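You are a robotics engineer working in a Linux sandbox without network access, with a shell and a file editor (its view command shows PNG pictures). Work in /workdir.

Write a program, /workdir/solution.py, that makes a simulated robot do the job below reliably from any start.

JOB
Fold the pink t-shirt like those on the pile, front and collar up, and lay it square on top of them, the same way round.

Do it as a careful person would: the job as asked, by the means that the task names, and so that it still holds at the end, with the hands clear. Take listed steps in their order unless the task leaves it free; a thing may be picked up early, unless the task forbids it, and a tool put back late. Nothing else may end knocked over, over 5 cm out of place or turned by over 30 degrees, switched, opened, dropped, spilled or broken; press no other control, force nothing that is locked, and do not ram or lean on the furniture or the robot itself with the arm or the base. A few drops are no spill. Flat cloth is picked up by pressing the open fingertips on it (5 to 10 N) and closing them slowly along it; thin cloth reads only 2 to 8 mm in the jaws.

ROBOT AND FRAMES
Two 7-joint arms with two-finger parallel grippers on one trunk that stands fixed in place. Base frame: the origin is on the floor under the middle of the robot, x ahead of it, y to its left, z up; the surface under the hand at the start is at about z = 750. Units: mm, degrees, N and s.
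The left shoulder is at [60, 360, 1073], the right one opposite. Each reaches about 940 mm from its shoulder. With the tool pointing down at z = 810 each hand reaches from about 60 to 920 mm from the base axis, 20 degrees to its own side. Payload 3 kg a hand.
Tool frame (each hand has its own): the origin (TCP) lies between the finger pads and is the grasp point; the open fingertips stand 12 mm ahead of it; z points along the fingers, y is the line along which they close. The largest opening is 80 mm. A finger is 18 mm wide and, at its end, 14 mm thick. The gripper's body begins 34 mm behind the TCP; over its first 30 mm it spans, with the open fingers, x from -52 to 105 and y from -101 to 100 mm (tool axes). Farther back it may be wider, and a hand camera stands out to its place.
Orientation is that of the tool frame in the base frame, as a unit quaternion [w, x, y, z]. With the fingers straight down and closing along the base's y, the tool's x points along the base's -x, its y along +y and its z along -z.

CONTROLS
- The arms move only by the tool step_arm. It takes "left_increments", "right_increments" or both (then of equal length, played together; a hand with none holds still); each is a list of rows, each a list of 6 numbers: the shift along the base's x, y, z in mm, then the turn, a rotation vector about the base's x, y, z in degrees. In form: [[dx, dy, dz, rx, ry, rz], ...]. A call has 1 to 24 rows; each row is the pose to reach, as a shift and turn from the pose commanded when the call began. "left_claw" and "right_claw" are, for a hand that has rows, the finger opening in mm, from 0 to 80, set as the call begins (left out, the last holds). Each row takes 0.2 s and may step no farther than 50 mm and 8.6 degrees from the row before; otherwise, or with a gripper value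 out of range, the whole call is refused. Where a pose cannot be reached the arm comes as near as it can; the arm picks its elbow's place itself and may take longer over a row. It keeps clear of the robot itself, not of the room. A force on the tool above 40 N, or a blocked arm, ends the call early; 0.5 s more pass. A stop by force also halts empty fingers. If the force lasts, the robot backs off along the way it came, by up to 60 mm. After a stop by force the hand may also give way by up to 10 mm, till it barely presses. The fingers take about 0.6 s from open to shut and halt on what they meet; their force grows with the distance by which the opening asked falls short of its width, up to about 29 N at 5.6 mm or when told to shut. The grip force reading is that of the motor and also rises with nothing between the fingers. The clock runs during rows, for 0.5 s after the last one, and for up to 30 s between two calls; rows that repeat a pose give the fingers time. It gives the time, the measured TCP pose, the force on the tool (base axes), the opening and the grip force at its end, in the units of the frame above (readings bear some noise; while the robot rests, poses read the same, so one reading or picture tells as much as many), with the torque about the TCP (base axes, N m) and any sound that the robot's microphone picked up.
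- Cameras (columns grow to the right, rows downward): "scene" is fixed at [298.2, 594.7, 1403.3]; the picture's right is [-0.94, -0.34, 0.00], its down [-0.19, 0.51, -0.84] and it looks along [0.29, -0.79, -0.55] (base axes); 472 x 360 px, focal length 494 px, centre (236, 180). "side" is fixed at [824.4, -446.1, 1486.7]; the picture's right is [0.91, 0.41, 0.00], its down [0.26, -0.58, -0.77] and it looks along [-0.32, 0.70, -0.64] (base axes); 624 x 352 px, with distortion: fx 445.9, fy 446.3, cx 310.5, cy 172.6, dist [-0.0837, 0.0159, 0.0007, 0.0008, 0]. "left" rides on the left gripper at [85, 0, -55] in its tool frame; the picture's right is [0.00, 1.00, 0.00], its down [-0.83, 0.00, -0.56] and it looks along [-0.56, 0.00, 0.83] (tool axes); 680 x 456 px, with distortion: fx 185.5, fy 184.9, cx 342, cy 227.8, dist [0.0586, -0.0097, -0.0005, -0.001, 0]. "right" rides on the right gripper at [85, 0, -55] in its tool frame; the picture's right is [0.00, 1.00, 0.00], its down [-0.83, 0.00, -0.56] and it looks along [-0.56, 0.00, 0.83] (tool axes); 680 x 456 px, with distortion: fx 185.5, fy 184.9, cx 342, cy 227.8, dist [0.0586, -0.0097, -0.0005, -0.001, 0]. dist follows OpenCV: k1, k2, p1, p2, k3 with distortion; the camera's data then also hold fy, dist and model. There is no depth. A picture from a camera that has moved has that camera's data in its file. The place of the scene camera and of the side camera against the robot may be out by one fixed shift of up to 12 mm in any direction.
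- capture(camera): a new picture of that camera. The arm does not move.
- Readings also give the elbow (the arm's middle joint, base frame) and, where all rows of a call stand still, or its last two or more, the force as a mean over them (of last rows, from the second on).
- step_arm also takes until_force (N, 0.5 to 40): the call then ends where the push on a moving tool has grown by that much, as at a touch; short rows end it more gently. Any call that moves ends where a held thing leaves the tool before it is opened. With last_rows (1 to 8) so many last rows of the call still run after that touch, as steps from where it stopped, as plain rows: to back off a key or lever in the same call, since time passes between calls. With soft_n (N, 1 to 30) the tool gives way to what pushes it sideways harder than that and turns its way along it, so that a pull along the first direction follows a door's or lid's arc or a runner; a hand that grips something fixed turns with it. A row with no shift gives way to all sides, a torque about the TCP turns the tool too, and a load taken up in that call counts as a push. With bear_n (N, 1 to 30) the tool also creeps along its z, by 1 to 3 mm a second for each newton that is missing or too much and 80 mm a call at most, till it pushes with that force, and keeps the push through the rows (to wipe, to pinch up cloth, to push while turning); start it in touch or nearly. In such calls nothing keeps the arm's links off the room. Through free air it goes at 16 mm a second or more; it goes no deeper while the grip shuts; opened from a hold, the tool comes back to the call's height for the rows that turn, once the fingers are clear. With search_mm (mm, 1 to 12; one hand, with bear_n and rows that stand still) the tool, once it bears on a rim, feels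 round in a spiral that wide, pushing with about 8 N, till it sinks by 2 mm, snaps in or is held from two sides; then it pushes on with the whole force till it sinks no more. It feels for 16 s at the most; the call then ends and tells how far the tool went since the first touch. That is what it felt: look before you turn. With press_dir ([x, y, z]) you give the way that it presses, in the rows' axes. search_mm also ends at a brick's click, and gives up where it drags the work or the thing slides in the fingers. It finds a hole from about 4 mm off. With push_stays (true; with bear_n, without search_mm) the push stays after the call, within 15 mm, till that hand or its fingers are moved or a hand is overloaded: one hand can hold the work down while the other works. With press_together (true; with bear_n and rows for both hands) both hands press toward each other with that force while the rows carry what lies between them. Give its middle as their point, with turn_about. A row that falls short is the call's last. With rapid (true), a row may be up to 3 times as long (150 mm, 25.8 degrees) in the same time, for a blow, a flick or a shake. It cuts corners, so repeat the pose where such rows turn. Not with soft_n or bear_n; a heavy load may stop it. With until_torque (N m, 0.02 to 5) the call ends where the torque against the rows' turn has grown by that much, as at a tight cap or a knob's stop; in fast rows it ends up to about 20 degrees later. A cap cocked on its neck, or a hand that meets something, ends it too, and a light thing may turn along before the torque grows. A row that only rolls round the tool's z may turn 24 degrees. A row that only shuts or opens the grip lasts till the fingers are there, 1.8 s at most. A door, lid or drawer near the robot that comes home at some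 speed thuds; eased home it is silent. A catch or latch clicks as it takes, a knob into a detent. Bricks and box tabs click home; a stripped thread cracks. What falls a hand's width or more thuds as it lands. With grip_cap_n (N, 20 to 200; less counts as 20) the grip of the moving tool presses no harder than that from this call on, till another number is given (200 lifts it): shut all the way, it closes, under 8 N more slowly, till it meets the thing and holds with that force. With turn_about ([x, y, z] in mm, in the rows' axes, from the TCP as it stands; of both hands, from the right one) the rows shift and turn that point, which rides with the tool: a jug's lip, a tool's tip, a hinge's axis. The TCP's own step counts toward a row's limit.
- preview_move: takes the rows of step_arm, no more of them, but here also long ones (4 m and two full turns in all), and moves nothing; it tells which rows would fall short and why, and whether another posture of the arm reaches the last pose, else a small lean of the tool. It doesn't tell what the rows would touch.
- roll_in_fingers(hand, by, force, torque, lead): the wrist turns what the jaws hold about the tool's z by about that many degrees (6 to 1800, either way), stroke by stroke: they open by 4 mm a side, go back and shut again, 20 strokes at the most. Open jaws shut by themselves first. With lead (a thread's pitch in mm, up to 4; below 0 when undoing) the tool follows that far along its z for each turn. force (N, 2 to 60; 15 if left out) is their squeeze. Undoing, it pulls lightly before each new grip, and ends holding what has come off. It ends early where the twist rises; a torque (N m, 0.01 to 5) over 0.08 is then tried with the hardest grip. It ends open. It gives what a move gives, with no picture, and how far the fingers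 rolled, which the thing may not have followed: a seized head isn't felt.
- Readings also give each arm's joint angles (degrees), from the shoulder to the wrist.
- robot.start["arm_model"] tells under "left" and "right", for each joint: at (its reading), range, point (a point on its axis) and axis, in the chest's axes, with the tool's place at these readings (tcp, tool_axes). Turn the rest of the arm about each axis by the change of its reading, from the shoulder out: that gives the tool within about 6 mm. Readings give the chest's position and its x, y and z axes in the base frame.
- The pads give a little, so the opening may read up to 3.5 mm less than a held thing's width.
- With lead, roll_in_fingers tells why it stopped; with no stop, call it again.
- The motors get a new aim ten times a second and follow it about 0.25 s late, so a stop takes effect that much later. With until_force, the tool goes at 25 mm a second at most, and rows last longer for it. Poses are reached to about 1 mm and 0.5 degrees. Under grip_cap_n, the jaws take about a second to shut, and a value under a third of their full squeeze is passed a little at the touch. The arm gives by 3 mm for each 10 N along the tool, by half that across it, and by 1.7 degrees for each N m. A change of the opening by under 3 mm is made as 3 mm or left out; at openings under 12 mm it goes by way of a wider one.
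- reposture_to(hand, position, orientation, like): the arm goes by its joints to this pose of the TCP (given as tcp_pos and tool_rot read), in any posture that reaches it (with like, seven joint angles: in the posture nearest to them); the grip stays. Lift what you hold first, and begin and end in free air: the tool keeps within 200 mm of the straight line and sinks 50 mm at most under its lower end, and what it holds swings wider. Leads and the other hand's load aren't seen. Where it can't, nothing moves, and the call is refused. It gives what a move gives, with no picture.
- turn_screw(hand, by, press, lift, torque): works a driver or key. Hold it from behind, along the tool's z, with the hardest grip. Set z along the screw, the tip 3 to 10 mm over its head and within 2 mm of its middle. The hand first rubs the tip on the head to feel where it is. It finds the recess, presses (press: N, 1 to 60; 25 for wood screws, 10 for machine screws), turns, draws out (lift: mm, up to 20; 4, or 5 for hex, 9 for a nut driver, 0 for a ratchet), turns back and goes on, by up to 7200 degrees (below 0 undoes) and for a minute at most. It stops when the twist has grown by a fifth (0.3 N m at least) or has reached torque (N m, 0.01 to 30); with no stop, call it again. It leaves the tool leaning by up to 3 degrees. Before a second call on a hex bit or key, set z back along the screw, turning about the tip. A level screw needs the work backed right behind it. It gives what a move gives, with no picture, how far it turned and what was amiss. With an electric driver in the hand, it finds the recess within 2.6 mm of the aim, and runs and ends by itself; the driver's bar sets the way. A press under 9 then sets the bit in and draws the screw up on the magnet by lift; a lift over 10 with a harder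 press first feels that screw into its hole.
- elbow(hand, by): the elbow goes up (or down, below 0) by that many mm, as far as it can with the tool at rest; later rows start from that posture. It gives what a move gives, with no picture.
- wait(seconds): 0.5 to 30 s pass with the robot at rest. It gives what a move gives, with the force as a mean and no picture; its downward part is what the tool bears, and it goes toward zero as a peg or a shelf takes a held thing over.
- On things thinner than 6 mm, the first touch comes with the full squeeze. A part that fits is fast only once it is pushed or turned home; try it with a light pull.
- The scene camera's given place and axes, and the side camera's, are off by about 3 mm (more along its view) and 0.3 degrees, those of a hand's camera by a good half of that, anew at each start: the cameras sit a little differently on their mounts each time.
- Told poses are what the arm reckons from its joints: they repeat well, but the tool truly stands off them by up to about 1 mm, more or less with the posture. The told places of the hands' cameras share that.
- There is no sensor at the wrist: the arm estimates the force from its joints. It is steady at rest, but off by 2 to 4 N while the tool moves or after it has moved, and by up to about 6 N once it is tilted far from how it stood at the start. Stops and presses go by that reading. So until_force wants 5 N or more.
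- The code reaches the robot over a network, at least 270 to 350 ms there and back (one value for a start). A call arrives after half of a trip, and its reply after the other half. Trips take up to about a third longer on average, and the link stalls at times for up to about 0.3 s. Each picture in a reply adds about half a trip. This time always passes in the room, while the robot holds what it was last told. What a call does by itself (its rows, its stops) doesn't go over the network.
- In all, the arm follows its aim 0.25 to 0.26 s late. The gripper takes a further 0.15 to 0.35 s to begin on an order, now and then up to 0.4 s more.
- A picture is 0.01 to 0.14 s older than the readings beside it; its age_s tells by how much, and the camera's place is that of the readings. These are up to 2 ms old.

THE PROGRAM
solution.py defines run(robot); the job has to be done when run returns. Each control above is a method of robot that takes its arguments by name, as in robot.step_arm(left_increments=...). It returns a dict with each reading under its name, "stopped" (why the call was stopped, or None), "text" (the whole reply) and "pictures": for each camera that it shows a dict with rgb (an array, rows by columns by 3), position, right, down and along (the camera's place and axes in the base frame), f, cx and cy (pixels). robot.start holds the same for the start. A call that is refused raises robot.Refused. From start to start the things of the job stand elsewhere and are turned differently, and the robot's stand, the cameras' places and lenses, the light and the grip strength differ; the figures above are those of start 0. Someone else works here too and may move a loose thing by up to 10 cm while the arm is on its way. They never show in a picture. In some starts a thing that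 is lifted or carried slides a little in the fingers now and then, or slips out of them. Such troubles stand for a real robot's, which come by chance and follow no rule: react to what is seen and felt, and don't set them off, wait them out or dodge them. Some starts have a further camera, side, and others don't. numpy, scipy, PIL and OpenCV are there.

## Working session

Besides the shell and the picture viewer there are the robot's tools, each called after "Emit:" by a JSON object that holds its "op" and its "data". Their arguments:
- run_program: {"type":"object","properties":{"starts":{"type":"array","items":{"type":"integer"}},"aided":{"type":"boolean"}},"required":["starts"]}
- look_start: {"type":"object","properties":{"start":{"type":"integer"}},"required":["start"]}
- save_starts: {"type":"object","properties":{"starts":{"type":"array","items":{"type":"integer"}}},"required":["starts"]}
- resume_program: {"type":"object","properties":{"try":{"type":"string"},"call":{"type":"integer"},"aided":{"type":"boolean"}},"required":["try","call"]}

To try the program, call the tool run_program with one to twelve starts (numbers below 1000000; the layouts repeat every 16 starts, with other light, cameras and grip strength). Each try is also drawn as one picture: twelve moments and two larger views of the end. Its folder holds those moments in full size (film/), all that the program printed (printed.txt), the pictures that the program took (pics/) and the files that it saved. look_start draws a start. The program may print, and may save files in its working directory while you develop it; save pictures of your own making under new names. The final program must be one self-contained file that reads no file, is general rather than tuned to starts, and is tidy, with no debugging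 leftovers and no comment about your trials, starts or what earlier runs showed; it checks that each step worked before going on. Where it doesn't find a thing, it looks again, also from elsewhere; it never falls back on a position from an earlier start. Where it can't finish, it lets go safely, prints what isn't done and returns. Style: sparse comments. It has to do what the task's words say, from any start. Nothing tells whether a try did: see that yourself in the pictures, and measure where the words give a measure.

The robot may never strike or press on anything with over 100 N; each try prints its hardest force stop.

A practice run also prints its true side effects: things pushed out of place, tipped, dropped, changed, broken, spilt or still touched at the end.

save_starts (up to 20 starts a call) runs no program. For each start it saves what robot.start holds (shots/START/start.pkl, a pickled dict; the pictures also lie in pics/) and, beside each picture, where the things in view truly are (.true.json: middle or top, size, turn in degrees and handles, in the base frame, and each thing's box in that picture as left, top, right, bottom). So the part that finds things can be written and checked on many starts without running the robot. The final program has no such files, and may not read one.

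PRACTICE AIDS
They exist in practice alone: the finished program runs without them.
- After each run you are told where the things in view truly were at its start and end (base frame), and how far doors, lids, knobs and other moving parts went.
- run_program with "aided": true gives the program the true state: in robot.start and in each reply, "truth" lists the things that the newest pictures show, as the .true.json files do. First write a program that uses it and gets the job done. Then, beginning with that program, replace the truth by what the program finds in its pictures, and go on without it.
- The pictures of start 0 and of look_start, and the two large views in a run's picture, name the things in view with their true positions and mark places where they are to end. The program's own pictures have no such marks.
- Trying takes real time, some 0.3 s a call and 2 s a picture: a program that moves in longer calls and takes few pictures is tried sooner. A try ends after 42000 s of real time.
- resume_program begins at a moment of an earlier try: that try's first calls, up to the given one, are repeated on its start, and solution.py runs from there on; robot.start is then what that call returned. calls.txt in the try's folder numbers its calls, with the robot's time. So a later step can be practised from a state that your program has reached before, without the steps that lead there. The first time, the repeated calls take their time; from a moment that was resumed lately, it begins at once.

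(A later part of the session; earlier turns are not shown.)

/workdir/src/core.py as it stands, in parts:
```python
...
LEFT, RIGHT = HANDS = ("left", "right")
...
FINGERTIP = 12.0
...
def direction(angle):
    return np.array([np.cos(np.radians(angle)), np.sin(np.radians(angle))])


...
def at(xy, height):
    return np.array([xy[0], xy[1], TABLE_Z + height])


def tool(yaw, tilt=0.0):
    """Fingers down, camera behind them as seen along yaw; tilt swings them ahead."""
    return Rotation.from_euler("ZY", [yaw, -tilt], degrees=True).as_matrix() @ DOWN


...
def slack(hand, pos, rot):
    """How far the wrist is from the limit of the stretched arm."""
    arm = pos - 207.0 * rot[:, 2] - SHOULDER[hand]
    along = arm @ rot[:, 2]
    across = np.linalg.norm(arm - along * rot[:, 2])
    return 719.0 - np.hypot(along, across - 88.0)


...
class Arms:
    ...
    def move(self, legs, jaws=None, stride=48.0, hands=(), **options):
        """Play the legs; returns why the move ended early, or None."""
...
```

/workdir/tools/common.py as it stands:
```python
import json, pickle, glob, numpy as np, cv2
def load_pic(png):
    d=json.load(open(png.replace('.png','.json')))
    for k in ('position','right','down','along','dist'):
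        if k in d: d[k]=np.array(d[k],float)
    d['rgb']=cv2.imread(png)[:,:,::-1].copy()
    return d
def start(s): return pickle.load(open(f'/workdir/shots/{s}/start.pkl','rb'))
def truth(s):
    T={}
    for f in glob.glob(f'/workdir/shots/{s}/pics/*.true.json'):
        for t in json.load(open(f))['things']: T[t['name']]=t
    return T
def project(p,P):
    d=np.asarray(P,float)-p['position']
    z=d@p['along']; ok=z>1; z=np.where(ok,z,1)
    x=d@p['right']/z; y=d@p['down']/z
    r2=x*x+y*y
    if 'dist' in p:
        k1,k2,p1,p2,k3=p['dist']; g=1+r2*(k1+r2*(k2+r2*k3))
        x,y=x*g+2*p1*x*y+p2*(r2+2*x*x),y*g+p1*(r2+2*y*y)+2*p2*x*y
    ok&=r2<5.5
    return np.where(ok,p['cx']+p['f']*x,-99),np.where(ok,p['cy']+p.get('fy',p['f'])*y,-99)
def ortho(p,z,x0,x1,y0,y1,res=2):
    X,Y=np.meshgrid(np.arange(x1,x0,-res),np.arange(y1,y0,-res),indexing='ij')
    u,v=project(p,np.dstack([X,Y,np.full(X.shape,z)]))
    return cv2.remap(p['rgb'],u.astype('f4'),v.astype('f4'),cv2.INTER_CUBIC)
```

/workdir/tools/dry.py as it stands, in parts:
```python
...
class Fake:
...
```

```bash
cd /workdir && ls runs/005_start31 runs/005_start31/film && cat runs/005_start31/printed.txt | cut -c1-220 && cat shots/0/pics/000_side.true.json | head -c 3500
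```

```text
runs/005_start31:
calls.txt
cap004_left.pkl
cap010_right.pkl
cap016_scene.pkl
cap017_side.pkl
cap020_left.pkl
cap021_right.pkl
cap028_scene.pkl
cap029_side.pkl
cap032_left.pkl
cap033_right.pkl
film
film.png
pics
printed.txt
solution.py

runs/005_start31/film:
00_0s.png
01_9s.png
02_21s.png
03_28s.png
04_39s.png
05_45s.png
06_53s.png
07_58s.png
08_66s.png
09_74s.png
10_83s.png
11_84s.png
31 pos SH Thu Dec 31 03:23:53 2026
#1 pinch:382 t=2.3 (+2.3, 5 rows, real 16) l [570,222,1080] f[-1,1,1] g80.0 | r [640,-285,784] f[0,0,1] g50.0 
#2 pinch:385 t=4.8 (+2.5, 2 rows, real 91) r [641,-286,773] f[-1,1,5] g7.3 
#3 run:418 t=9.2 (+4.4, 17 rows, real 178) l [640,-59,1039] f[0,0,0] g60.0 | r [588,-410,965] f[-2,-1,-2] g7.1 
#4 cap left [[559,-382,757],[621,-432,879],[590,-443,842],[673,-175,758]] neck [629.0, -395.0, 767.0] open 0.25 top 975.0
tip [ 666. -174.] (array([ 663.57091085, -190.82556168]), np.float64(-98.21497366851261))
#5 pinch:382 t=12.4 (+3.2, 8 rows, real 75) l [664,-187,772] f[0,0,2] g42.0 
#6 pinch:390 t=13.4 (+1.0, 1 rows, real 25) l [664,-187,767] f[-1,0,1] g42.0 
#7 pinch:390 t=14.5 (+1.1, 1 rows, real 22) l [665,-188,766] f[-1,1,8] g42.0 
#8 pinch:391 t=20.9 (+6.4, 4 rows, real 142) l [665,-188,766] f[1,0,7] g4.4 
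span 312.21441016809257
#9 run:418 t=27.9 (+7.0, 22 rows, real 149) l [578,212,971] f[0,0,0] g4.3 | r [628,-268,1036] f[-1,0,-3] g59.3 
#10 cap right [[611,69,752],[641,-54,752],[671,-92,751],[571,227,968]] neck [590.0, 90.0, 762.0] open 0.28 top 975.0
tip [ 650. -132.] (array([ 650.15111831, -115.00067168]), np.float64(89.49067321158358))
#11 pinch:382 t=31.6 (+3.7, 7 rows, real 82) r [650,-115,766] f[0,0,-2] g42.2 
#12 pinch:390 t=32.6 (+1.0, 1 rows, real 31) r [650,-115,764] f[0,1,6] g42.2 
#13 pinch:391 t=39.0 (+6.4, 4 rows, real 177) r [650,-115,764] f[1,0,4] g4.9 
span 394.62496938956485
#14 run:440 t=42.7 (+3.7, 10 rows, real 102) l [495,-31,1180] f[-1,0,0] g4.4 | r [493,-426,1176] f[1,0,-4] g4.6 
#15 stretch:434 t=44.9 (+2.2, 14 rows, real 50) l [495,-6,1180] f[0,-2,0] g4.8 | r [493,-451,1176] f[0,2,-1] g4.9 stopped in row 7 (right hand): the force on the tool changed by as much as was asked; the 
stretched 445.0196175451145
#16 cap scene [[501,-136,883],[494,-422,920],[511,-450,1145],[477,-5,1177]] neck [516.0, -226.0, 1071.0] open 0.14 top 1195.0
#17 cap side [[499,-136,883],[493,-422,920],[511,-450,1145],[477,-5,1176]] neck [514.0, -226.0, 1071.0] open 0.14 top 1195.0
#18 run:443 t=49.7 (+4.8, 11 rows, real 73) l [793,-20,772] f[0,0,1] g4.3 | r [794,-437,772] f[-1,0,0] g4.6 
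#19 release:445 t=53.0 (+3.3, 8 rows, real 40) l [655,-58,1198] f[0,0,-1] g50.2 | r [655,-399,1198] f[1,-1,-3] g50.5 
#20 cap left [[525,-125,753],[565,-435,762],[807,-437,762],[813,6,762]] neck [750.0, -228.0, 752.0] open 0.68 top 800.0
#21 cap right [[525,-125,753],[565,-435,762],[807,-437,762],[813,6,762]] neck [750.0, -228.0, 752.0] open 0.68 top 800.0
off edge [ 1.  1. 10.  2.]
take SH 3 1
#22 pinch:382 t=57.2 (+4.2, 6 rows, real 14) l [808,-9,772] f[0,1,1] g42.2 | r [574,-421,770] f[2,0,-2] g42.5 
#23 pinch:390 t=58.3 (+1.1, 1 rows, real 9) l [808,-8,767] f[0,0,1] g42.2 | r [574,-421,765] f[1,0,-1] g42.5 
#24 pinch:390 t=60.0 (+1.7, 1 rows, real 18) l [809,-9,766] f[-1,0,6] g42.2 | r [575,-421,764] f[0,0,6] g41.4 
#25 pinch:391 t=66.5 (+6.5, 4 rows, real 103) l [809,-9,766] f[-1,0,6] g4.2 | r [575,-421,764] f[0,0,6] g4.7 
#26 run:464 t=69.9 (+3.4, 10 rows, real 84) l [375,-75,1280] f[-1,0,0] g4.1 | r [434,-410,1279] f[0,0,-1] g2.8 
#27 stretch:434 t=73.5 (+3.6, 14 rows, real 105) l [363,-6,1280] f[0,-1,0] g4.1 | r [447,-479,1279] f[1,1,-1] g2.8 
stretched 480.0
#28 cap scene [[382,-266,1073],[444,-479,1269],[442,-340,960],[353,-7,1280]] neck [385.0, -107.0, 1052.0] open 0.18 top 1295.0
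#29 cap side [[382,-266,1073],[444,-479,1269],[443,-340,960],[353,-7,1280]] neck [385.0, -107.0, 1052.0] open 0.18 top 1295.0
#30 run:467 t=78.4 (+4.9, 14 rows, real 114) l [784,46,770] f[0,0,2] g4.1 | r [862,-383,771] f[0,1,1] g2.8 
#31 release:445 t=82.8 (+4.4, 9 rows, real 97) l [642,-34,1200] f[-1,0,0] g49.4 | r [644,-373,1200] f[2,0,-3] g49.6 
#32 cap left [[624,-225,767],[872,-380,774],[569,-321,754],[794,67,782]] neck [606.0, -63.0, 752.0] open 0.61 top 792.0
#33 cap right [[624,-225,767],[872,-380,774],[569,-321,754],[794,67,782]] neck [606.0, -63.0, 752.0] open 0.61 top 792.0
Thu Dec 31 03:55:12 2026
{"time_s": 0.0, "things": [{"name": "pink t-shirt", "centre": [602.0, 41.0, 772.0], "corners": [[490.0, 38.0, 765.0], [593.0, -54.0, 767.0], [712.0, 57.0, 760.0], [563.0, 163.0, 755.0]], "top_z": 815.0, "own_corners": [[549.0, 24.0, 753.0], [607.0, 46.0, 752.0], [627.0, -25.0, 751.0], [574.0, 160.0, 751.0]], "lies_open": 0.22, "neck": [652.0, 69.0, 752.0], "box": [259, 233, 368, 324]}, {"name": "folded teal t-shirt", "centre": [540.0, -415.0, 781.0], "size": [189.0, 229.0, 21.0], "yaw": -89.0, "tilt": 0, "foot_top_z": [771.0, 792.0]}, {"name": "folded cream t-shirt", "centre": [550.0, -411.0, 760.0], "size": [189.0, 229.0, 21.0], "yaw": -91.0, "tilt": 0, "foot_top_z": [748.0, 772.0]}, {"name": "perforated press basket", "centre": [605.0, -660.0, 775.0], "size": [68.0, 68.0, 50.0], "yaw": -90.0, "tilt": 0, "foot_top_z": [750.0, 800.0]}, {"name": "light switch rocker", "centre": [986.0, 200.0, 1193.0], "handles": [[986.0, 200.0, 1173.0]], "moves": "turns", "axis": [0.0, -1.0, 0.0], "pivot": [987.0, 200.0, 1193.0], "now": 7.0, "shut_open": [-7.0, 7.0], "box": [607, 66, 628, 117]}]}
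```

View /workdir/start0/pics/000_side.png

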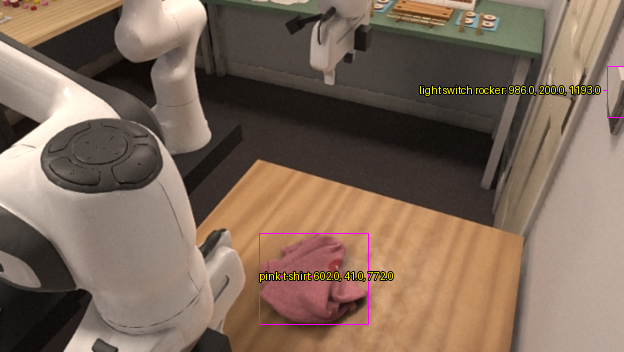

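```bash
cd /workdir && python tools/top.py 3 520 runs/005_start31/cap004_left.pkl runs/005_start31/cap010_right.pkl runs/005_start31/cap020_left.pkl runs/005_start31/cap021_right.pkl runs/005_start31/cap032_left.pkl runs/005_start31/cap033_right.pkl
```

```text
(no output)
```

View /workdir/v/a.png

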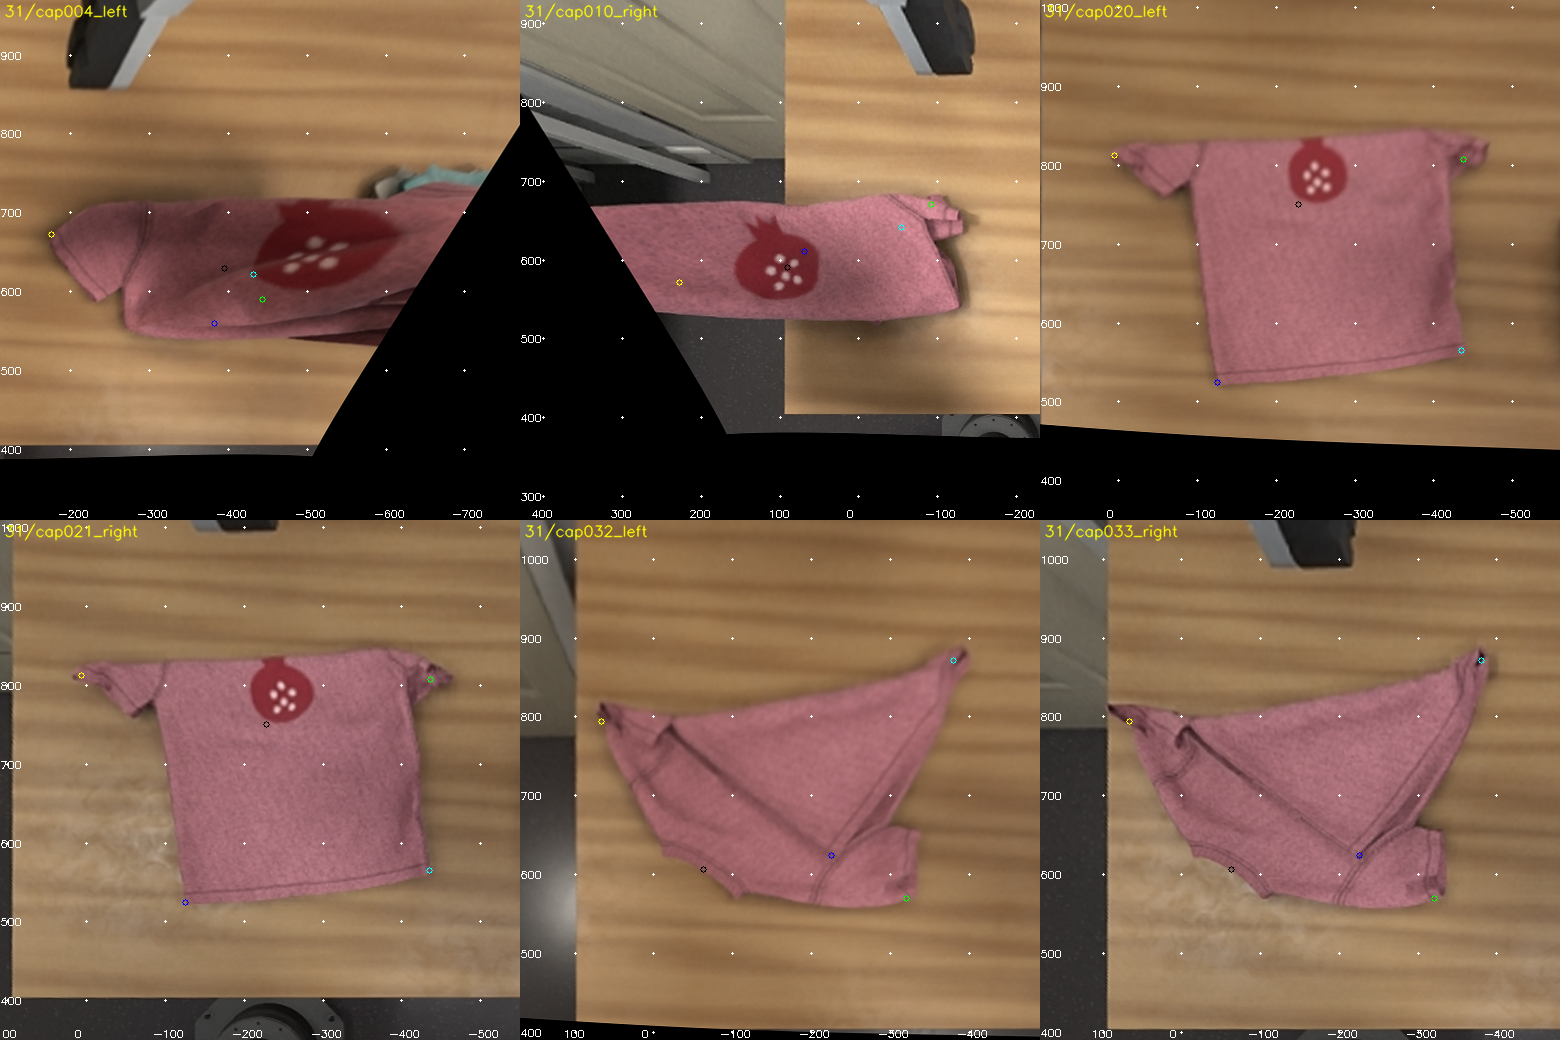

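View /workdir/runs/005_start31/film.png

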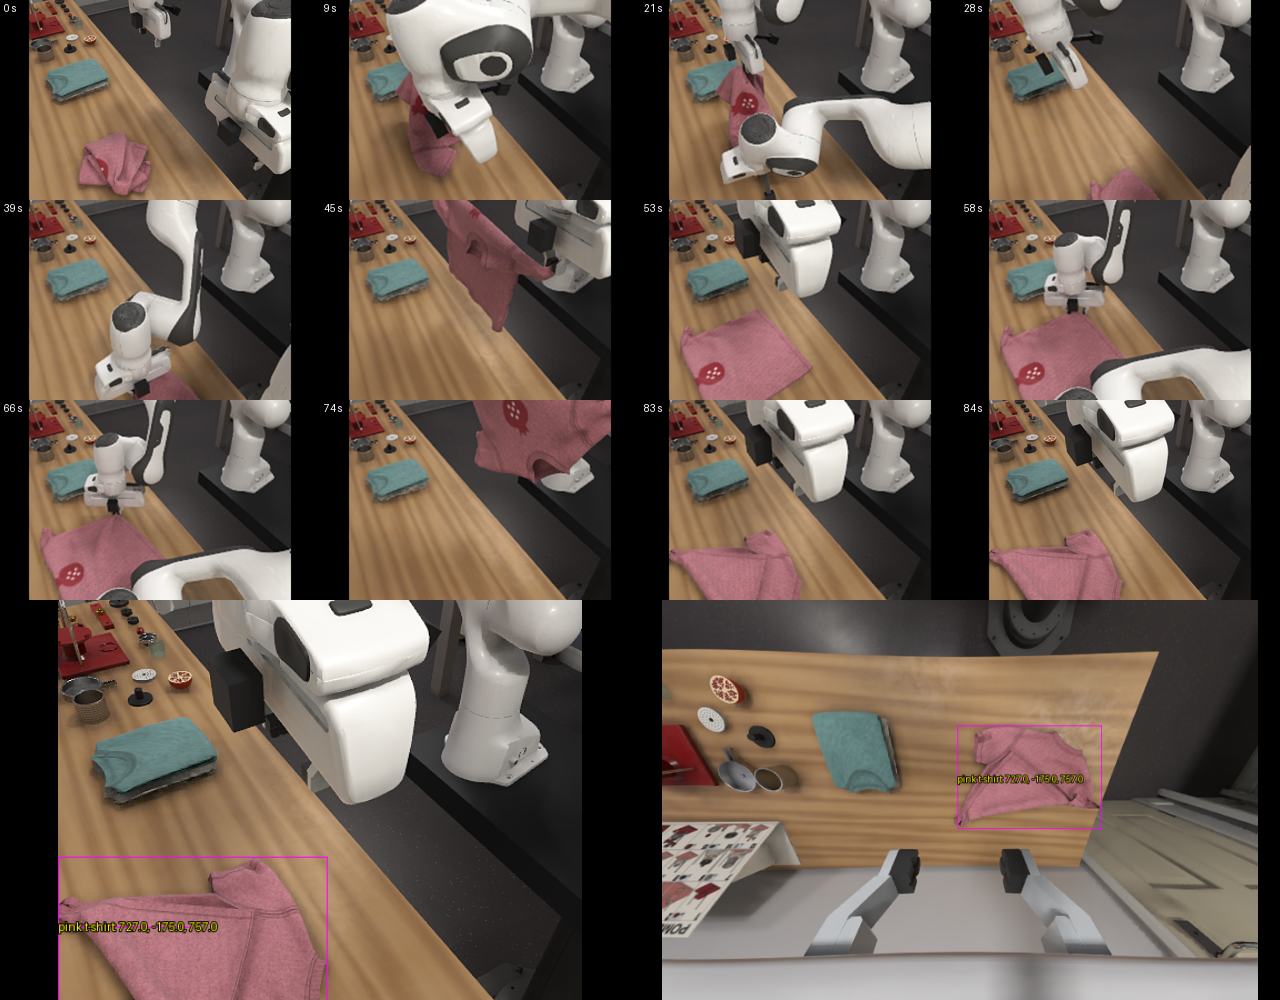

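```bash
cd /workdir && cp solution.py src/last_e2_solution.py && cat > solution.py <<'EOF'
import time, os
def run(robot):
    a = time.strftime('%H:%M:%S')
    r = robot.wait(seconds=6)
    print(os.getcwd(), a, time.strftime('%H:%M:%S'), r['t'], sorted(robot.start)[:40] if 'start31' in os.getcwd() else '')
EOF
cat runs/005_start31/calls.txt | cut -c1-150 | head -8
```

```text
1 2.3 s step_arm
2 4.8 s step_arm
3 9.2 s step_arm
4 9.5 s capture
5 12.4 s step_arm
6 13.4 s step_arm
7 14.5 s step_arm
8 20.9 s step_arm
```

Emit:
{"op": "resume_program", "data": {"try": "005_start31", "call": 1, "aided": true}}

```text
start 31: the program ran to its end; ended at 9 s after 1 calls; force stops 0; side effects: pink tee is still touched; picture: runs/006_start31/film.png
truly, at the start (base frame, mm): pink t-shirt middle [668.0, -224.0, 772.0], its own corners (two of the hem, then the upper outer ends) [[615.0, -240.0, 753.0], [673.0, -219.0, 752.0], [692.0, -290.0, 751.0], [641.0, -104.0, 751.0]], the middle of its top edge [719.0, -196.0, 752.0], 22% lying open; folded teal t-shirt middle [640.0, -664.0, 781.0], turned -89.0 degrees; folded cream t-shirt middle [650.0, -660.0, 760.0], turned -91.0 degrees
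truly, at the end (base frame, mm): pink t-shirt middle [667.0, -225.0, 768.0], its own corners (two of the hem, then the upper outer ends) [[613.0, -239.0, 752.0], [673.0, -219.0, 752.0], [692.0, -291.0, 751.0], [641.0, -104.0, 751.0]], the middle of its top edge [719.0, -196.0, 752.0], 22% lying open; folded cream t-shirt middle [650.0, -660.0, 760.0], turned -91.0 degrees; folded teal t-shirt middle [640.0, -664.0, 781.0], turned -89.0 degrees
/workdir/runs/006_start31 04:03:45 04:07:40 9.2 ['arm_model', 'chest axes', 'chest position', "left joints allow a turn about the tool's z of", 'left_elbow', 'left_finger_gap', 'left_force', 'left_grip_force', 'left_joint angles', 'left_tcp_pos', 'left_tool_rot', 'left_wrist_torque', 'pictures', "right joints allow a turn about the tool's z of", 'right_elbow', 'right_finger_gap', 'right_force', 'right_grip_force', 'right_joint angles', 'right_tcp_pos', 'right_tool_rot', 'right_wrist_torque', 'stopped', 't', 'text', 'truth']
```

Emit:
{"op": "resume_program", "data": {"try": "005_start31", "call": 1, "aided": true}}

```text
start 31: the program ran to its end; ended at 9 s after 1 calls; force stops 0; side effects: pink tee is still touched; picture: runs/007_start31/film.png
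truly, at the start (base frame, mm): pink t-shirt middle [668.0, -224.0, 772.0], its own corners (two of the hem, then the upper outer ends) [[615.0, -240.0, 753.0], [673.0, -219.0, 752.0], [692.0, -290.0, 751.0], [641.0, -104.0, 751.0]], the middle of its top edge [719.0, -196.0, 752.0], 22% lying open; folded teal t-shirt middle [640.0, -664.0, 781.0], turned -89.0 degrees; folded cream t-shirt middle [650.0, -660.0, 760.0], turned -91.0 degrees
truly, at the end (base frame, mm): pink t-shirt middle [667.0, -225.0, 768.0], its own corners (two of the hem, then the upper outer ends) [[613.0, -239.0, 752.0], [673.0, -219.0, 752.0], [692.0, -291.0, 751.0], [641.0, -104.0, 751.0]], the middle of its top edge [719.0, -196.0, 752.0], 22% lying open; folded cream t-shirt middle [650.0, -660.0, 760.0], turned -91.0 degrees; folded teal t-shirt middle [640.0, -664.0, 781.0], turned -89.0 degrees
/workdir/runs/007_start31 04:11:25 04:17:05 9.2 ['arm_model', 'chest axes', 'chest position', "left joints allow a turn about the tool's z of", 'left_elbow', 'left_finger_gap', 'left_force', 'left_grip_force', 'left_joint angles', 'left_tcp_pos', 'left_tool_rot', 'left_wrist_torque', 'pictures', "right joints allow a turn about the tool's z of", 'right_elbow', 'right_finger_gap', 'right_force', 'right_grip_force', 'right_joint angles', 'right_tcp_pos', 'right_tool_rot', 'right_wrist_torque', 'stopped', 't', 'text', 'truth']
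```

Emit:
{"op": "run_program", "data": {"starts": [0], "aided": true}}

```text
start 0: the program ran to its end; ended at 7 s after 1 calls; force stops 0; side effects: none; picture: runs/008_start0/film.png
truly, at the start (base frame, mm): pink t-shirt middle [602.0, 41.0, 772.0], its own corners (two of the hem, then the upper outer ends) [[549.0, 24.0, 753.0], [607.0, 46.0, 752.0], [627.0, -25.0, 751.0], [574.0, 160.0, 751.0]], the middle of its top edge [652.0, 69.0, 752.0], 22% lying open; folded teal t-shirt middle [540.0, -415.0, 781.0], turned -89.0 degrees; folded cream t-shirt middle [550.0, -411.0, 760.0], turned -91.0 degrees; perforated press basket middle [605.0, -660.0, 775.0], turned -90.0 degrees; light switch rocker middle [986.0, 200.0, 1193.0], turned to 7.0 degrees (shut -7.0, open 7.0)
truly, at the end (base frame, mm): pink t-shirt middle [602.0, 41.0, 772.0], its own corners (two of the hem, then the upper outer ends) [[549.0, 24.0, 753.0], [607.0, 46.0, 752.0], [627.0, -25.0, 751.0], [574.0, 160.0, 751.0]], the middle of its top edge [652.0, 69.0, 752.0], 22% lying open; folded teal t-shirt middle [540.0, -415.0, 781.0], turned -89.0 degrees; folded cream t-shirt middle [550.0, -411.0, 760.0], turned -91.0 degrees; perforated press basket middle [605.0, -660.0, 775.0], turned -90.0 degrees; light switch rocker middle [986.0, 200.0, 1193.0], turned to 7.0 degrees (shut -7.0, open 7.0)
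truly, parts that move: light switch rocker turns from -7 (shut) to 7 (open) degrees: 7 at the start, 7 to 7 on the way, 7 at the end
/workdir/runs/008_start0 04:20:10 04:20:23 6.7
```

```bash
cd /workdir
cat > src/e3.py <<'EOF'

import pickle, os, re, time
START = int((re.findall(r'start(\d+)', os.getcwd()) or [os.environ.get('START', 0)])[-1])
def tp(xy, yaw, tilt, h=95.0):
    rot = tool(yaw, tilt)
    return at(xy, h) - FINGERTIP * rot[:, 2], rot
def incs(arms, rows):
    out = {}
    for hand in HANDS:
        pos, rot = arms.pose[hand]
        out[hand + '_increments'] = [[*map(float, r[hand][0] - pos), *map(float, Rotation.from_matrix(r[hand][1] @ rot.T).as_rotvec(degrees=True))] for r in rows]
    return out
def family(rng, kind):
    if kind == 0:
        c = np.array([(430, -170), (560, -170), (660, -120), (500, 0), (480, -250)][rng.integers(5)], float)
        d = rng.choice([50, 70, 90, 110, 130, 150]); t = rng.choice([0, 10, 20])
        return (kind, c, d, t), [{LEFT: tp(c + s / 2 * direction(d), d - 180, t), RIGHT: tp(c - s / 2 * direction(d), d, t)} for s in np.linspace(300, 100, 11)]
    if kind == 1:
        far = np.array([rng.choice([700, 770]), rng.choice([-380, -210, -100])], float)
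        dx = rng.choice([290, 350]); yaw = rng.choice([-90, -90, 0]); t = rng.choice([0, 20]) if yaw else 0
        fy = rng.choice([0, 90])
        return (kind, far, dx, yaw, t, fy), [{LEFT: tp(far + [-dx, y], yaw, t), RIGHT: tp(far, fy, 0)} for y in np.linspace(220, -130, 11)]
    if kind == 2:
        c = np.array([(430, -170), (560, -170), (660, -120), (500, 0)][rng.integers(4)], float)
        d = rng.choice([30, 60, 90, 120, 150]); t = rng.choice([0, 15])
        return (kind, c, d, t), [{LEFT: tp(c + s / 2 * direction(d), d - 90, t), RIGHT: tp(c - s / 2 * direction(d), d - 90, t)} for s in np.linspace(380, 180, 11)]
def run(robot):
    arms = Arms(robot); rng = np.random.default_rng(START); log = []
    home = {LEFT: tp((480, 150), -45, 0, 200), RIGHT: tp((560, -400), 45, 0, 200)}
    arms.move([home])
    for i in range(9):
        what, rows = family(rng, i % 3)
        try: p = robot.preview_move(**incs(arms, rows))
        except robot.Refused as e: p = {'text': 'REFUSED ' + str(e)}
        steps = []
        for r in rows[::1]:
            why = arms.move([r])
            steps.append((r, why, {k: v for k, v in arms.last.items() if k not in ('pictures', 'truth')}))
            if why: break
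        log.append((what, rows, {k: v for k, v in p.items() if k != 'truth'}, steps))
        arms.move([rows[0]]); arms.move([home])
        pickle.dump(log, open('log.pkl', 'wb'))
EOF
cat src/core.py src/e3.py > solution.py && python - <<'EOF'
import sys; sys.path.insert(0,'/workdir/tools')
import dry, runpy, os
dry.Fake.preview_move=lambda s,**a:{'text':'x'}
os.chdir('/tmp'); f=dry.Fake(13); runpy.run_path('/workdir/solution.py')['run'](f); print(f.st['t'])
EOF
```

```text
161.90000000000006
```

Emit:
{"op": "run_program", "data": {"starts": [13,15,9,6,29,47,25,22], "aided": true}}

```text
start 13: the program ran to its end; ended at 162 s after 98 calls; force stops 0; side effects: none; picture: runs/009_start13/film.png
truly, at the start (base frame, mm): pink t-shirt middle [701.0, -206.0, 772.0], its own corners (two of the hem, then the upper outer ends) [[661.0, -244.0, 753.0], [703.0, -199.0, 752.0], [752.0, -254.0, 751.0], [622.0, -111.0, 752.0]], the middle of its top edge [733.0, -158.0, 752.0], 22% lying open; folded teal t-shirt middle [640.0, -614.0, 781.0], turned -89.0 degrees; folded cream t-shirt middle [650.0, -610.0, 760.0], turned -91.0 degrees
truly, at the end (base frame, mm): pink t-shirt middle [701.0, -206.0, 772.0], its own corners (two of the hem, then the upper outer ends) [[661.0, -244.0, 753.0], [703.0, -199.0, 752.0], [752.0, -254.0, 751.0], [622.0, -111.0, 752.0]], the middle of its top edge [733.0, -158.0, 752.0], 22% lying open; folded teal t-shirt middle [640.0, -614.0, 781.0], turned -89.0 degrees; folded cream t-shirt middle [650.0, -610.0, 760.0], turned -91.0 degrees

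start 15: the program ran to its end; ended at 180 s after 121 calls; force stops 1, the hardest at 40 N; side effects: none; picture: runs/009_start15/film.png
truly, at the start (base frame, mm): pink t-shirt middle [668.0, -224.0, 772.0], its own corners (two of the hem, then the upper outer ends) [[615.0, -240.0, 753.0], [673.0, -219.0, 752.0], [692.0, -290.0, 751.0], [641.0, -104.0, 751.0]], the middle of its top edge [719.0, -196.0, 752.0], 22% lying open; folded teal t-shirt middle [640.0, -664.0, 781.0], turned -89.0 degrees; folded cream t-shirt middle [650.0, -660.0, 760.0], turned -91.0 degrees
truly, at the end (base frame, mm): pink t-shirt middle [668.0, -224.0, 772.0], its own corners (two of the hem, then the upper outer ends) [[615.0, -240.0, 753.0], [673.0, -219.0, 752.0], [692.0, -290.0, 751.0], [641.0, -104.0, 751.0]], the middle of its top edge [719.0, -196.0, 752.0], 22% lying open; folded teal t-shirt middle [640.0, -664.0, 781.0], turned -89.0 degrees; folded cream t-shirt middle [650.0, -660.0, 760.0], turned -91.0 degrees

start 9: the program ran to its end; ended at 187 s after 124 calls; force stops 0; side effects: none; picture: runs/009_start9/film.png
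truly, at the start (base frame, mm): pink t-shirt middle [644.0, -182.0, 772.0], its own corners (two of the hem, then the upper outer ends) [[598.0, -213.0, 753.0], [648.0, -175.0, 752.0], [687.0, -237.0, 751.0], [582.0, -75.0, 751.0]], the middle of its top edge [684.0, -139.0, 752.0], 22% lying open; folded teal t-shirt middle [590.0, -664.0, 781.0], turned -89.0 degrees; folded cream t-shirt middle [600.0, -660.0, 760.0], turned -91.0 degrees
truly, at the end (base frame, mm): pink t-shirt middle [644.0, -182.0, 772.0], its own corners (two of the hem, then the upper outer ends) [[598.0, -213.0, 753.0], [648.0, -175.0, 752.0], [687.0, -237.0, 751.0], [582.0, -75.0, 751.0]], the middle of its top edge [684.0, -139.0, 752.0], 22% lying open; folded teal t-shirt middle [590.0, -664.0, 781.0], turned -89.0 degrees; folded cream t-shirt middle [600.0, -660.0, 760.0], turned -91.0 degrees

start 6: the program ran to its end; ended at 178 s after 117 calls; force stops 0; side effects: none; picture: runs/009_start6/film.png
truly, at the start (base frame, mm): pink t-shirt middle [650.0, -221.0, 772.0], its own corners (two of the hem, then the upper outer ends) [[607.0, -256.0, 753.0], [653.0, -215.0, 752.0], [698.0, -273.0, 751.0], [579.0, -121.0, 751.0]], the middle of its top edge [686.0, -176.0, 752.0], 22% lying open; folded teal t-shirt middle [590.0, -614.0, 781.0], turned -89.0 degrees; folded cream t-shirt middle [600.0, -610.0, 760.0], turned -91.0 degrees
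truly, at the end (base frame, mm): pink t-shirt middle [650.0, -221.0, 772.0], its own corners (two of the hem, then the upper outer ends) [[607.0, -256.0, 753.0], [653.0, -215.0, 752.0], [698.0, -273.0, 751.0], [579.0, -121.0, 751.0]], the middle of its top edge [686.0, -176.0, 752.0], 22% lying open; folded teal t-shirt middle [590.0, -614.0, 781.0], turned -89.0 degrees; folded cream t-shirt middle [600.0, -610.0, 760.0], turned -91.0 degrees

start 29: the program ran to its end; ended at 179 s after 122 calls; force stops 1, the hardest at 40 N; side effects: none; picture: runs/009_start29/film.png
truly, at the start (base frame, mm): pink t-shirt middle [701.0, -206.0, 772.0], its own corners (two of the hem, then the upper outer ends) [[661.0, -244.0, 753.0], [703.0, -199.0, 752.0], [752.0, -254.0, 751.0], [622.0, -111.0, 752.0]], the middle of its top edge [733.0, -158.0, 752.0], 22% lying open; folded teal t-shirt middle [640.0, -614.0, 781.0], turned -89.0 degrees; folded cream t-shirt middle [650.0, -610.0, 760.0], turned -91.0 degrees
truly, at the end (base frame, mm): pink t-shirt middle [701.0, -206.0, 772.0], its own corners (two of the hem, then the upper outer ends) [[661.0, -244.0, 753.0], [703.0, -199.0, 752.0], [752.0, -254.0, 751.0], [622.0, -111.0, 752.0]], the middle of its top edge [733.0, -158.0, 752.0], 22% lying open; folded teal t-shirt middle [640.0, -614.0, 781.0], turned -89.0 degrees; folded cream t-shirt middle [650.0, -610.0, 760.0], turned -91.0 degrees

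start 47: the program ran to its end; ended at 177 s after 119 calls; force stops 0; side effects: none; picture: runs/009_start47/film.png
truly, at the start (base frame, mm): pink t-shirt middle [668.0, -224.0, 772.0], its own corners (two of the hem, then the upper outer ends) [[615.0, -240.0, 753.0], [673.0, -219.0, 752.0], [692.0, -290.0, 751.0], [641.0, -104.0, 751.0]], the middle of its top edge [719.0, -196.0, 752.0], 22% lying open
truly, at the end (base frame, mm): pink t-shirt middle [668.0, -224.0, 772.0], its own corners (two of the hem, then the upper outer ends) [[615.0, -240.0, 753.0], [673.0, -219.0, 752.0], [692.0, -290.0, 751.0], [641.0, -104.0, 751.0]], the middle of its top edge [719.0, -196.0, 752.0], 22% lying open; folded teal t-shirt middle [640.0, -664.0, 781.0], turned -89.0 degrees; folded cream t-shirt middle [650.0, -660.0, 760.0], turned -91.0 degrees

start 25: the program ran to its end; ended at 172 s after 119 calls; force stops 1, the hardest at 40 N; side effects: none; picture: runs/009_start25/film.png
truly, at the start (base frame, mm): pink t-shirt middle [644.0, -182.0, 772.0], its own corners (two of the hem, then the upper outer ends) [[598.0, -213.0, 753.0], [648.0, -175.0, 752.0], [687.0, -237.0, 751.0], [582.0, -75.0, 751.0]], the middle of its top edge [684.0, -139.0, 752.0], 22% lying open; folded teal t-shirt middle [590.0, -664.0, 781.0], turned -89.0 degrees; folded cream t-shirt middle [600.0, -660.0, 760.0], turned -91.0 degrees
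truly, at the end (base frame, mm): pink t-shirt middle [644.0, -182.0, 772.0], its own corners (two of the hem, then the upper outer ends) [[598.0, -213.0, 753.0], [648.0, -175.0, 752.0], [687.0, -237.0, 751.0], [582.0, -75.0, 751.0]], the middle of its top edge [684.0, -139.0, 752.0], 22% lying open; folded teal t-shirt middle [590.0, -664.0, 781.0], turned -89.0 degrees; folded cream t-shirt middle [600.0, -660.0, 760.0], turned -91.0 degrees
truly, parts that move: light switch rocker turns from -7 (shut) to 7 (open) degrees: 7 at the start, 7 to 7 on the way, 7 at the end

start 22: the program ran to its end; ended at 186 s after 124 calls; force stops 0; side effects: none; picture: runs/009_start22/film.png
truly, at the start (base frame, mm): pink t-shirt middle [650.0, -221.0, 772.0], its own corners (two of the hem, then the upper outer ends) [[607.0, -256.0, 753.0], [653.0, -215.0, 752.0], [698.0, -273.0, 751.0], [579.0, -121.0, 751.0]], the middle of its top edge [686.0, -176.0, 752.0], 22% lying open; folded teal t-shirt middle [590.0, -614.0, 781.0], turned -89.0 degrees; folded cream t-shirt middle [600.0, -610.0, 760.0], turned -91.0 degrees
truly, at the end (base frame, mm): pink t-shirt middle [650.0, -221.0, 772.0], its own corners (two of the hem, then the upper outer ends) [[607.0, -256.0, 753.0], [653.0, -215.0, 752.0], [698.0, -273.0, 751.0], [579.0, -121.0, 751.0]], the middle of its top edge [686.0, -176.0, 752.0], 22% lying open; folded teal t-shirt middle [590.0, -614.0, 781.0], turned -89.0 degrees; folded cream t-shirt middle [600.0, -610.0, 760.0], turned -91.0 degrees
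```

```bash
cd /workdir && python - <<'EOF'
import pickle,glob,numpy as np,collections
R=[]
for f in sorted(glob.glob('runs/009_*/log.pkl')): R+=pickle.load(open(f,'rb'))
print(R[0][2]['text'][:900]); print({k:v for k,v in R[0][2].items() if k!='text'}.keys())
print(collections.Counter(s[1][:110] for r in R for s in r[3] if s[1]))
for r in sorted(R,key=lambda r:(r[0][0],)+tuple(np.ravel(r[0][2]))):
    w=r[0]; k=w[0]; n=len(r[3]); ok=r[3][-1][1] is None
    par=[np.linspace(300,100,11),np.linspace(220,-130,11),np.linspace(380,180,11)][k]
    last=r[3][-1]
    off=[int(np.linalg.norm(np.array(last[2][h+'_tcp_pos'])-last[0][h][0])) for h in('left','right')]
    print(k,[np.round(x).astype(int).tolist() for x in w[1:]],'all ok' if ok else 'fails at %d'%par[n-1],off,(last[1] or '')[:12])
EOF
```

```text
every row is in reach
dict_keys(['stopped', 'every row is in reach', 'pictures'])
Counter({'fell short': 20, 'stopped in row 1 (left hand): the arm was blocked (arm near the other arm); the commanded pose is now the meas': 4, 'stopped in row 1 (right hand): the force on the tool passed its limit at 40 N (the readings are from after the': 2, 'stopped in row 1 (left hand): the force on the tool passed its limit at 40 N (the readings are from after the ': 1})
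0 [[660, -120], 50, 20] all ok [0, 0] 
0 [[480, -250], 50, 10] all ok [0, 1] 
0 [[480, -250], 50, 20] all ok [2, 1] 
0 [[480, -250], 70, 10] all ok [2, 0] 
0 [[500, 0], 90, 10] all ok [0, 0] 
0 [[560, -170], 90, 20] all ok [0, 0] 
0 [[560, -170], 90, 0] all ok [2, 2] 
0 [[660, -120], 90, 0] all ok [3, 1] 
0 [[480, -250], 110, 10] fails at 100 [21, 10] stopped in r
0 [[430, -170], 110, 10] all ok [1, 1] 
0 [[480, -250], 110, 20] all ok [1, 1] 
0 [[660, -120], 110, 10] all ok [0, 1] 
0 [[660, -120], 130, 20] all ok [0, 0] 
0 [[480, -250], 130, 20] all ok [0, 0] 
0 [[480, -250], 130, 10] all ok [2, 0] 
0 [[430, -170], 130, 10] all ok [2, 0] 
0 [[660, -120], 130, 20] all ok [1, 1] 
0 [[430, -170], 130, 0] all ok [5, 0] 
0 [[480, -250], 150, 20] all ok [0, 1] 
0 [[560, -170], 150, 0] fails at 100 [16, 10] stopped in r
0 [[560, -170], 150, 10] all ok [1, 1] 
0 [[480, -250], 150, 0] fails at 120 [12, 9] stopped in r
0 [[660, -120], 150, 20] all ok [0, 0] 
0 [[480, -250], 150, 20] all ok [1, 1] 
1 [[700, -210], 290, -90, 20, 90] fails at 10 [31, 1] fell short
1 [[770, -380], 290, -90, 0, 0] fails at 10 [39, 0] fell short
1 [[700, -100], 290, -90, 20, 0] all ok [2, 1] 
1 [[770, -100], 290, 0, 0, 90] fails at -95 [36, 1] fell short
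1 [[700, -100], 290, -90, 20, 0] all ok [0, 0] 
1 [[770, -380], 290, -90, 20, 0] fails at -60 [41, 0] fell short
1 [[700, -380], 290, -90, 20, 0] fails at -95 [40, 0] fell short
1 [[700, -380], 290, -90, 0, 0] fails at -25 [37, 0] fell short
1 [[770, -100], 290, -90, 0, 0] fails at -60 [13, 1] fell short
1 [[770, -210], 290, 0, 0, 90] fails at -60 [26, 0] fell short
1 [[700, -210], 290, -90, 0, 0] all ok [2, 1] 
1 [[770, -210], 290, -90, 0, 0] fails at -60 [14, 0] fell short
1 [[700, -100], 290, -90, 0, 0] all ok [0, 0] 
1 [[770, -100], 290, -90, 20, 0] all ok [0, 0] 
1 [[700, -100], 290, 0, 0, 0] all ok [6, 1] 
1 [[770, -380], 350, 0, 0, 0] fails at -25 [41, 0] fell short
1 [[770, -380], 350, 0, 0, 0] fails at 115 [22, 0] fell short
1 [[770, -380], 350, -90, 0, 90] fails at -25 [42, 0] fell short
1 [[770, -100], 350, -90, 0, 0] all ok [1, 0] 
1 [[770, -380], 350, -90, 0, 0] fails at -25 [42, 1] fell short
1 [[770, -380], 350, -90, 0, 0] fails at -25 [43, 1] fell short
1 [[700, -100], 350, -90, 0, 90] all ok [0, 0] 
1 [[770, -210], 350, 0, 0, 90] all ok [1, 1] 
1 [[700, -380], 350, 0, 0, 90] fails at -25 [12, 0] fell short
2 [[430, -170], 30, 15] fails at 380 [41, 71] fell short
2 [[500, 0], 30, 15] all ok [11, 4] 
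2 [[560, -170], 30, 15] fails at 180 [12, 5] fell short
2 [[500, 0], 30, 15] fails at 200 [4, 3] stopped in r
2 [[500, 0], 30, 15] fails at 200 [3, 3] stopped in r
2 [[500, 0], 30, 15] all ok [10, 5] 
2 [[430, -170], 30, 0] fails at 380 [22, 50] fell short
2 [[560, -170], 60, 0] fails at 180 [12, 6] fell short
2 [[500, 0], 60, 0] all ok [9, 7] 
2 [[660, -120], 90, 0] all ok [9, 9] 
2 [[430, -170], 90, 0] all ok [10, 7] 
2 [[560, -170], 90, 15] all ok [9, 9] 
2 [[560, -170], 90, 15] all ok [8, 8] 
2 [[660, -120], 90, 15] all ok [11, 8] 
2 [[560, -170], 120, 0] all ok [5, 10] 
2 [[500, 0], 120, 0] all ok [6, 10] 
2 [[660, -120], 120, 15] all ok [6, 11] 
2 [[500, 0], 150, 0] fails at 200 [10, 9] stopped in r
2 [[560, -170], 150, 15] fails at 260 [14, 1] fell short
2 [[660, -120], 150, 0] fails at 200 [4, 3] stopped in r
2 [[430, -170], 150, 0] all ok [9, 7] 
2 [[500, 0], 150, 15] all ok [5, 9] 
2 [[430, -170], 150, 15] all ok [8, 8] 
2 [[500, 0], 150, 0] all ok [11, 7] 
```

```bash
cd /workdir && python - <<'EOF'
import pickle,glob,numpy as np,collections,sys
sys.path.insert(0,'src'); import core
R=[]
for f in sorted(glob.glob('runs/009_*/log.pkl')): R+=pickle.load(open(f,'rb'))
for r in R:
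    w=r[0]; last=r[3][-1]
    if not last[1] or w[0]==0: continue
    sl=core.slack('left',*last[0]['left'])
    if sl<-5 or (w[0]==2 and len(r[3])>8): continue
    d=last[2]
    print([np.round(x).astype(int).tolist() for x in w], len(r[3]),'slack %.0f'%sl, 'L',np.round(last[0]['left'][0]),np.round(d['left_joint angles']),np.round(d['left_elbow']),'R',np.round(d['right_joint angles']),np.round(d['right_elbow']))
    print('    ',r[2]['text'][:230].replace('\n',' '))
for h in ('left','right'):
    J=np.array([s[2][h+'_joint angles'] for r in R for s in r[3]]); print(h,np.percentile(J,[0,5,50,95,100],axis=0).round())
am=pickle.load(open('shots/0/start.pkl','rb'))['arm_model']
print(str(am['left'])[:1200])
print([ (round(core.slack('left',*s[0]['left'])),int(np.linalg.norm(np.array(s[2]['left_tcp_pos'])-s[0]['left'][0]))) for r in R for s in r[3] if core.slack('left',*s[0]['left'])<12 and r[0][0]==1])
EOF
```

```text
[2, [430, -170], 30, 15] 1 slack 167 L [593. -72. 857.] [ 34.  29.   3. 114.   7.  26. -27.] [ 242.  230. 1311.] R [-32. -99.  95. 174.  91.  86.  12.] [-159. -124. 1018.]
     right hand would fall short: row 1, 2, 3 (row 1: joint 4 at its end (1 is at the shoulder); short by 72.0 mm and 21.0 degrees; another posture of the arm reaches the last pose)
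[1, [770, -380], 350, 0, 0, 0] 4 slack 86 L [ 420. -265.  857.] [  9.  81.  80.  85. -80.  81.  92.] [ 357.  229. 1110.] R [-146.  -56.  132.   85.   45.   60.  -24.] [ 336. -248. 1206.]
     left hand would fall short: row 2, 3, 4, 5, 6, 7, 8, 9, 10, 11 (row 2: the arm would meet the other arm; short by 7.0 mm and 0.0 degrees; no clear posture reaches the last pose from here)
[1, [700, -210], 290, -90, 20, 90] 7 slack 203 L [ 410. -196.  856.] [ 31.  30.  25. 122.   2.  15. -41.] [ 234.  217. 1309.] R [-118.  -56.  120.   99.   55.   60. -107.] [ 256. -141. 1215.]
     left hand would fall short: row 7, 8, 9, 10, 11 (row 7: the arm would meet the other arm; short by 22.0 mm and 0.0 degrees; another posture of the arm reaches the last pose)
[2, [560, -170], 150, 15] 7 slack 179 L [ 446. -108.  857.] [ 77.  30. -25. 113.  -2.  45. 116.] [ 142.  149. 1308.] R [-118.  -45.  124.  113.   69.   50.  -94.] [ 243. -167. 1263.]
     every row is in reach
[1, [770, -100], 290, 0, 0, 90] 10 slack 111 L [ 480. -195.  857.] [ 19.  43.  37.  98. -32.  50.  70.] [ 293.  227. 1260.] R [ -7.  62.  43.  68. -42.  65. -52.] [ 372. -340. 1169.]
     left hand would fall short: row 10, 11 (row 10: the arm would meet the other arm; short by 35.0 mm and 0.0 degrees; another posture of the arm reaches the last pose)
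[1, [770, -100], 290, -90, 0, 0] 9 slack 138 L [ 480. -160.  857.] [ 51.  34.  -0. 102.   1.  43. -40.] [ 216.  169. 1287.] R [ -3.  59.  36.  69. -34.  62.  35.] [ 367. -328. 1181.]
     left hand would fall short: row 9, 10, 11 (row 9: the arm would meet the other arm; short by 12.0 mm and 0.0 degrees; another posture of the arm reaches the last pose)
[1, [770, -210], 290, 0, 0, 90] 9 slack 50 L [ 480. -270.  857.] [ 39.  50.  22.  78. -21.  56.  66.] [ 267.  152. 1216.] R [-22.  58.  48.  80. -45.  62. -56.] [ 359. -414. 1192.]
     left hand would fall short: row 9, 10, 11 (row 9: the arm would meet the other arm; short by 26.0 mm and 0.0 degrees; no clear posture reaches the last pose from here; it does with the tool turned by [-30.0, 0.0, 0.0] degrees abou
[1, [770, -210], 290, -90, 0, 0] 9 slack 50 L [ 480. -270.  857.] [ 86.  61. -46.  73.  44.  64. -54.] [ 142.   62. 1178.] R [ -9.  50.  28.  81. -26.  56.  25.] [ 351. -368. 1220.]
     left hand would fall short: row 9, 10, 11 (row 9: the arm would meet the other arm; short by 6.0 mm and 0.0 degrees; no clear posture reaches the last pose from here; it does with the tool turned by [-21.0, -21.0, 0.0] degrees abo
[2, [430, -170], 30, 0] 1 slack 118 L [595. -75. 857.] [  2.  45.  42.  97. -37.  53.   1.] [ 324.  293. 1254.] R [-39. -85.  87. 174.  86.  85.  12.] [-131.  -97. 1106.]
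     left hand would fall short: row 11 (row 11: the arm would meet the other arm; short by 10.0 mm and 0.0 degrees; another posture of the arm reaches the last pose) right hand would fall short: row 1, 2, 3, 4 (row 1: joint 4 at its e
left [[ -60.  -45.  -61.   21.  -80.    6. -109.]
 [  -6.    5.  -23.   58.  -37.   15.  -83.]
 [  30.   31.   17.  115.  -12.   32.    5.]
 [  67.   61.   51.  148.   41.   63.  105.]
 [  89.   83.  120.  161.   68.   81.  119.]]
right [[-157.  -99.   -8.   29.  -86.    9. -165.]
 [-117.  -53.   -0.   69.  -73.   13. -147.]
 [ -22.   34.   46.  114.  -10.   49.  -37.]
 [  14.   68.  122.  160.   57.   72.   71.]
 [  25.   84.  163.  174.   91.   92.  119.]]
{'at': [5.6, -9.56, 3.39, 124.84, 0.69, 64.52, 8.65], 'range': [[-164.0, 164.0], [-99.0, 99.0], [-164.0, 164.0], [6.0, 174.0], [-164.0, 164.0], [-33.0, 179.0], [-209.0, 119.0]], 'point': [[60.0, 360.0, 0.0], [60.0, 360.0, 0.0], [7.8, 365.1, 311.6], [88.1, 352.3, 325.3], [466.1, 293.8, 235.8], [466.1, 293.8, 235.8], [553.4, 280.4, 129.1]], 'axis': [[0.0, 0.0, -1.0], [0.0976, 0.9952, 0.0], [0.1652, -0.0162, -0.9861], [0.1554, 0.9878, 0.0098], [-0.8938, 0.1364, 0.4273], [0.1504, 0.9886, -0.001], [-0.0031, 0.0015, 1.0]], 'slides': [False, False, False, False, False, False, False], 'tcp': [553.7, 280.2, 29.1], 'tool_axes': [[-1.0, 0.0, -0.0031], [0.0001, 1.0, -0.0015], [0.0031, -0.0015, -1.0]]}
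[(-7, 7), (-39, 41), (-5, 5), (-35, 39), (-6, 6), (-36, 41), (-4, 5), (-36, 40), (-3, 2), (-34, 37), (-7, 8), (-39, 42), (-7, 7), (-39, 42), (-7, 8), (-39, 43), (-11, 12)]
```

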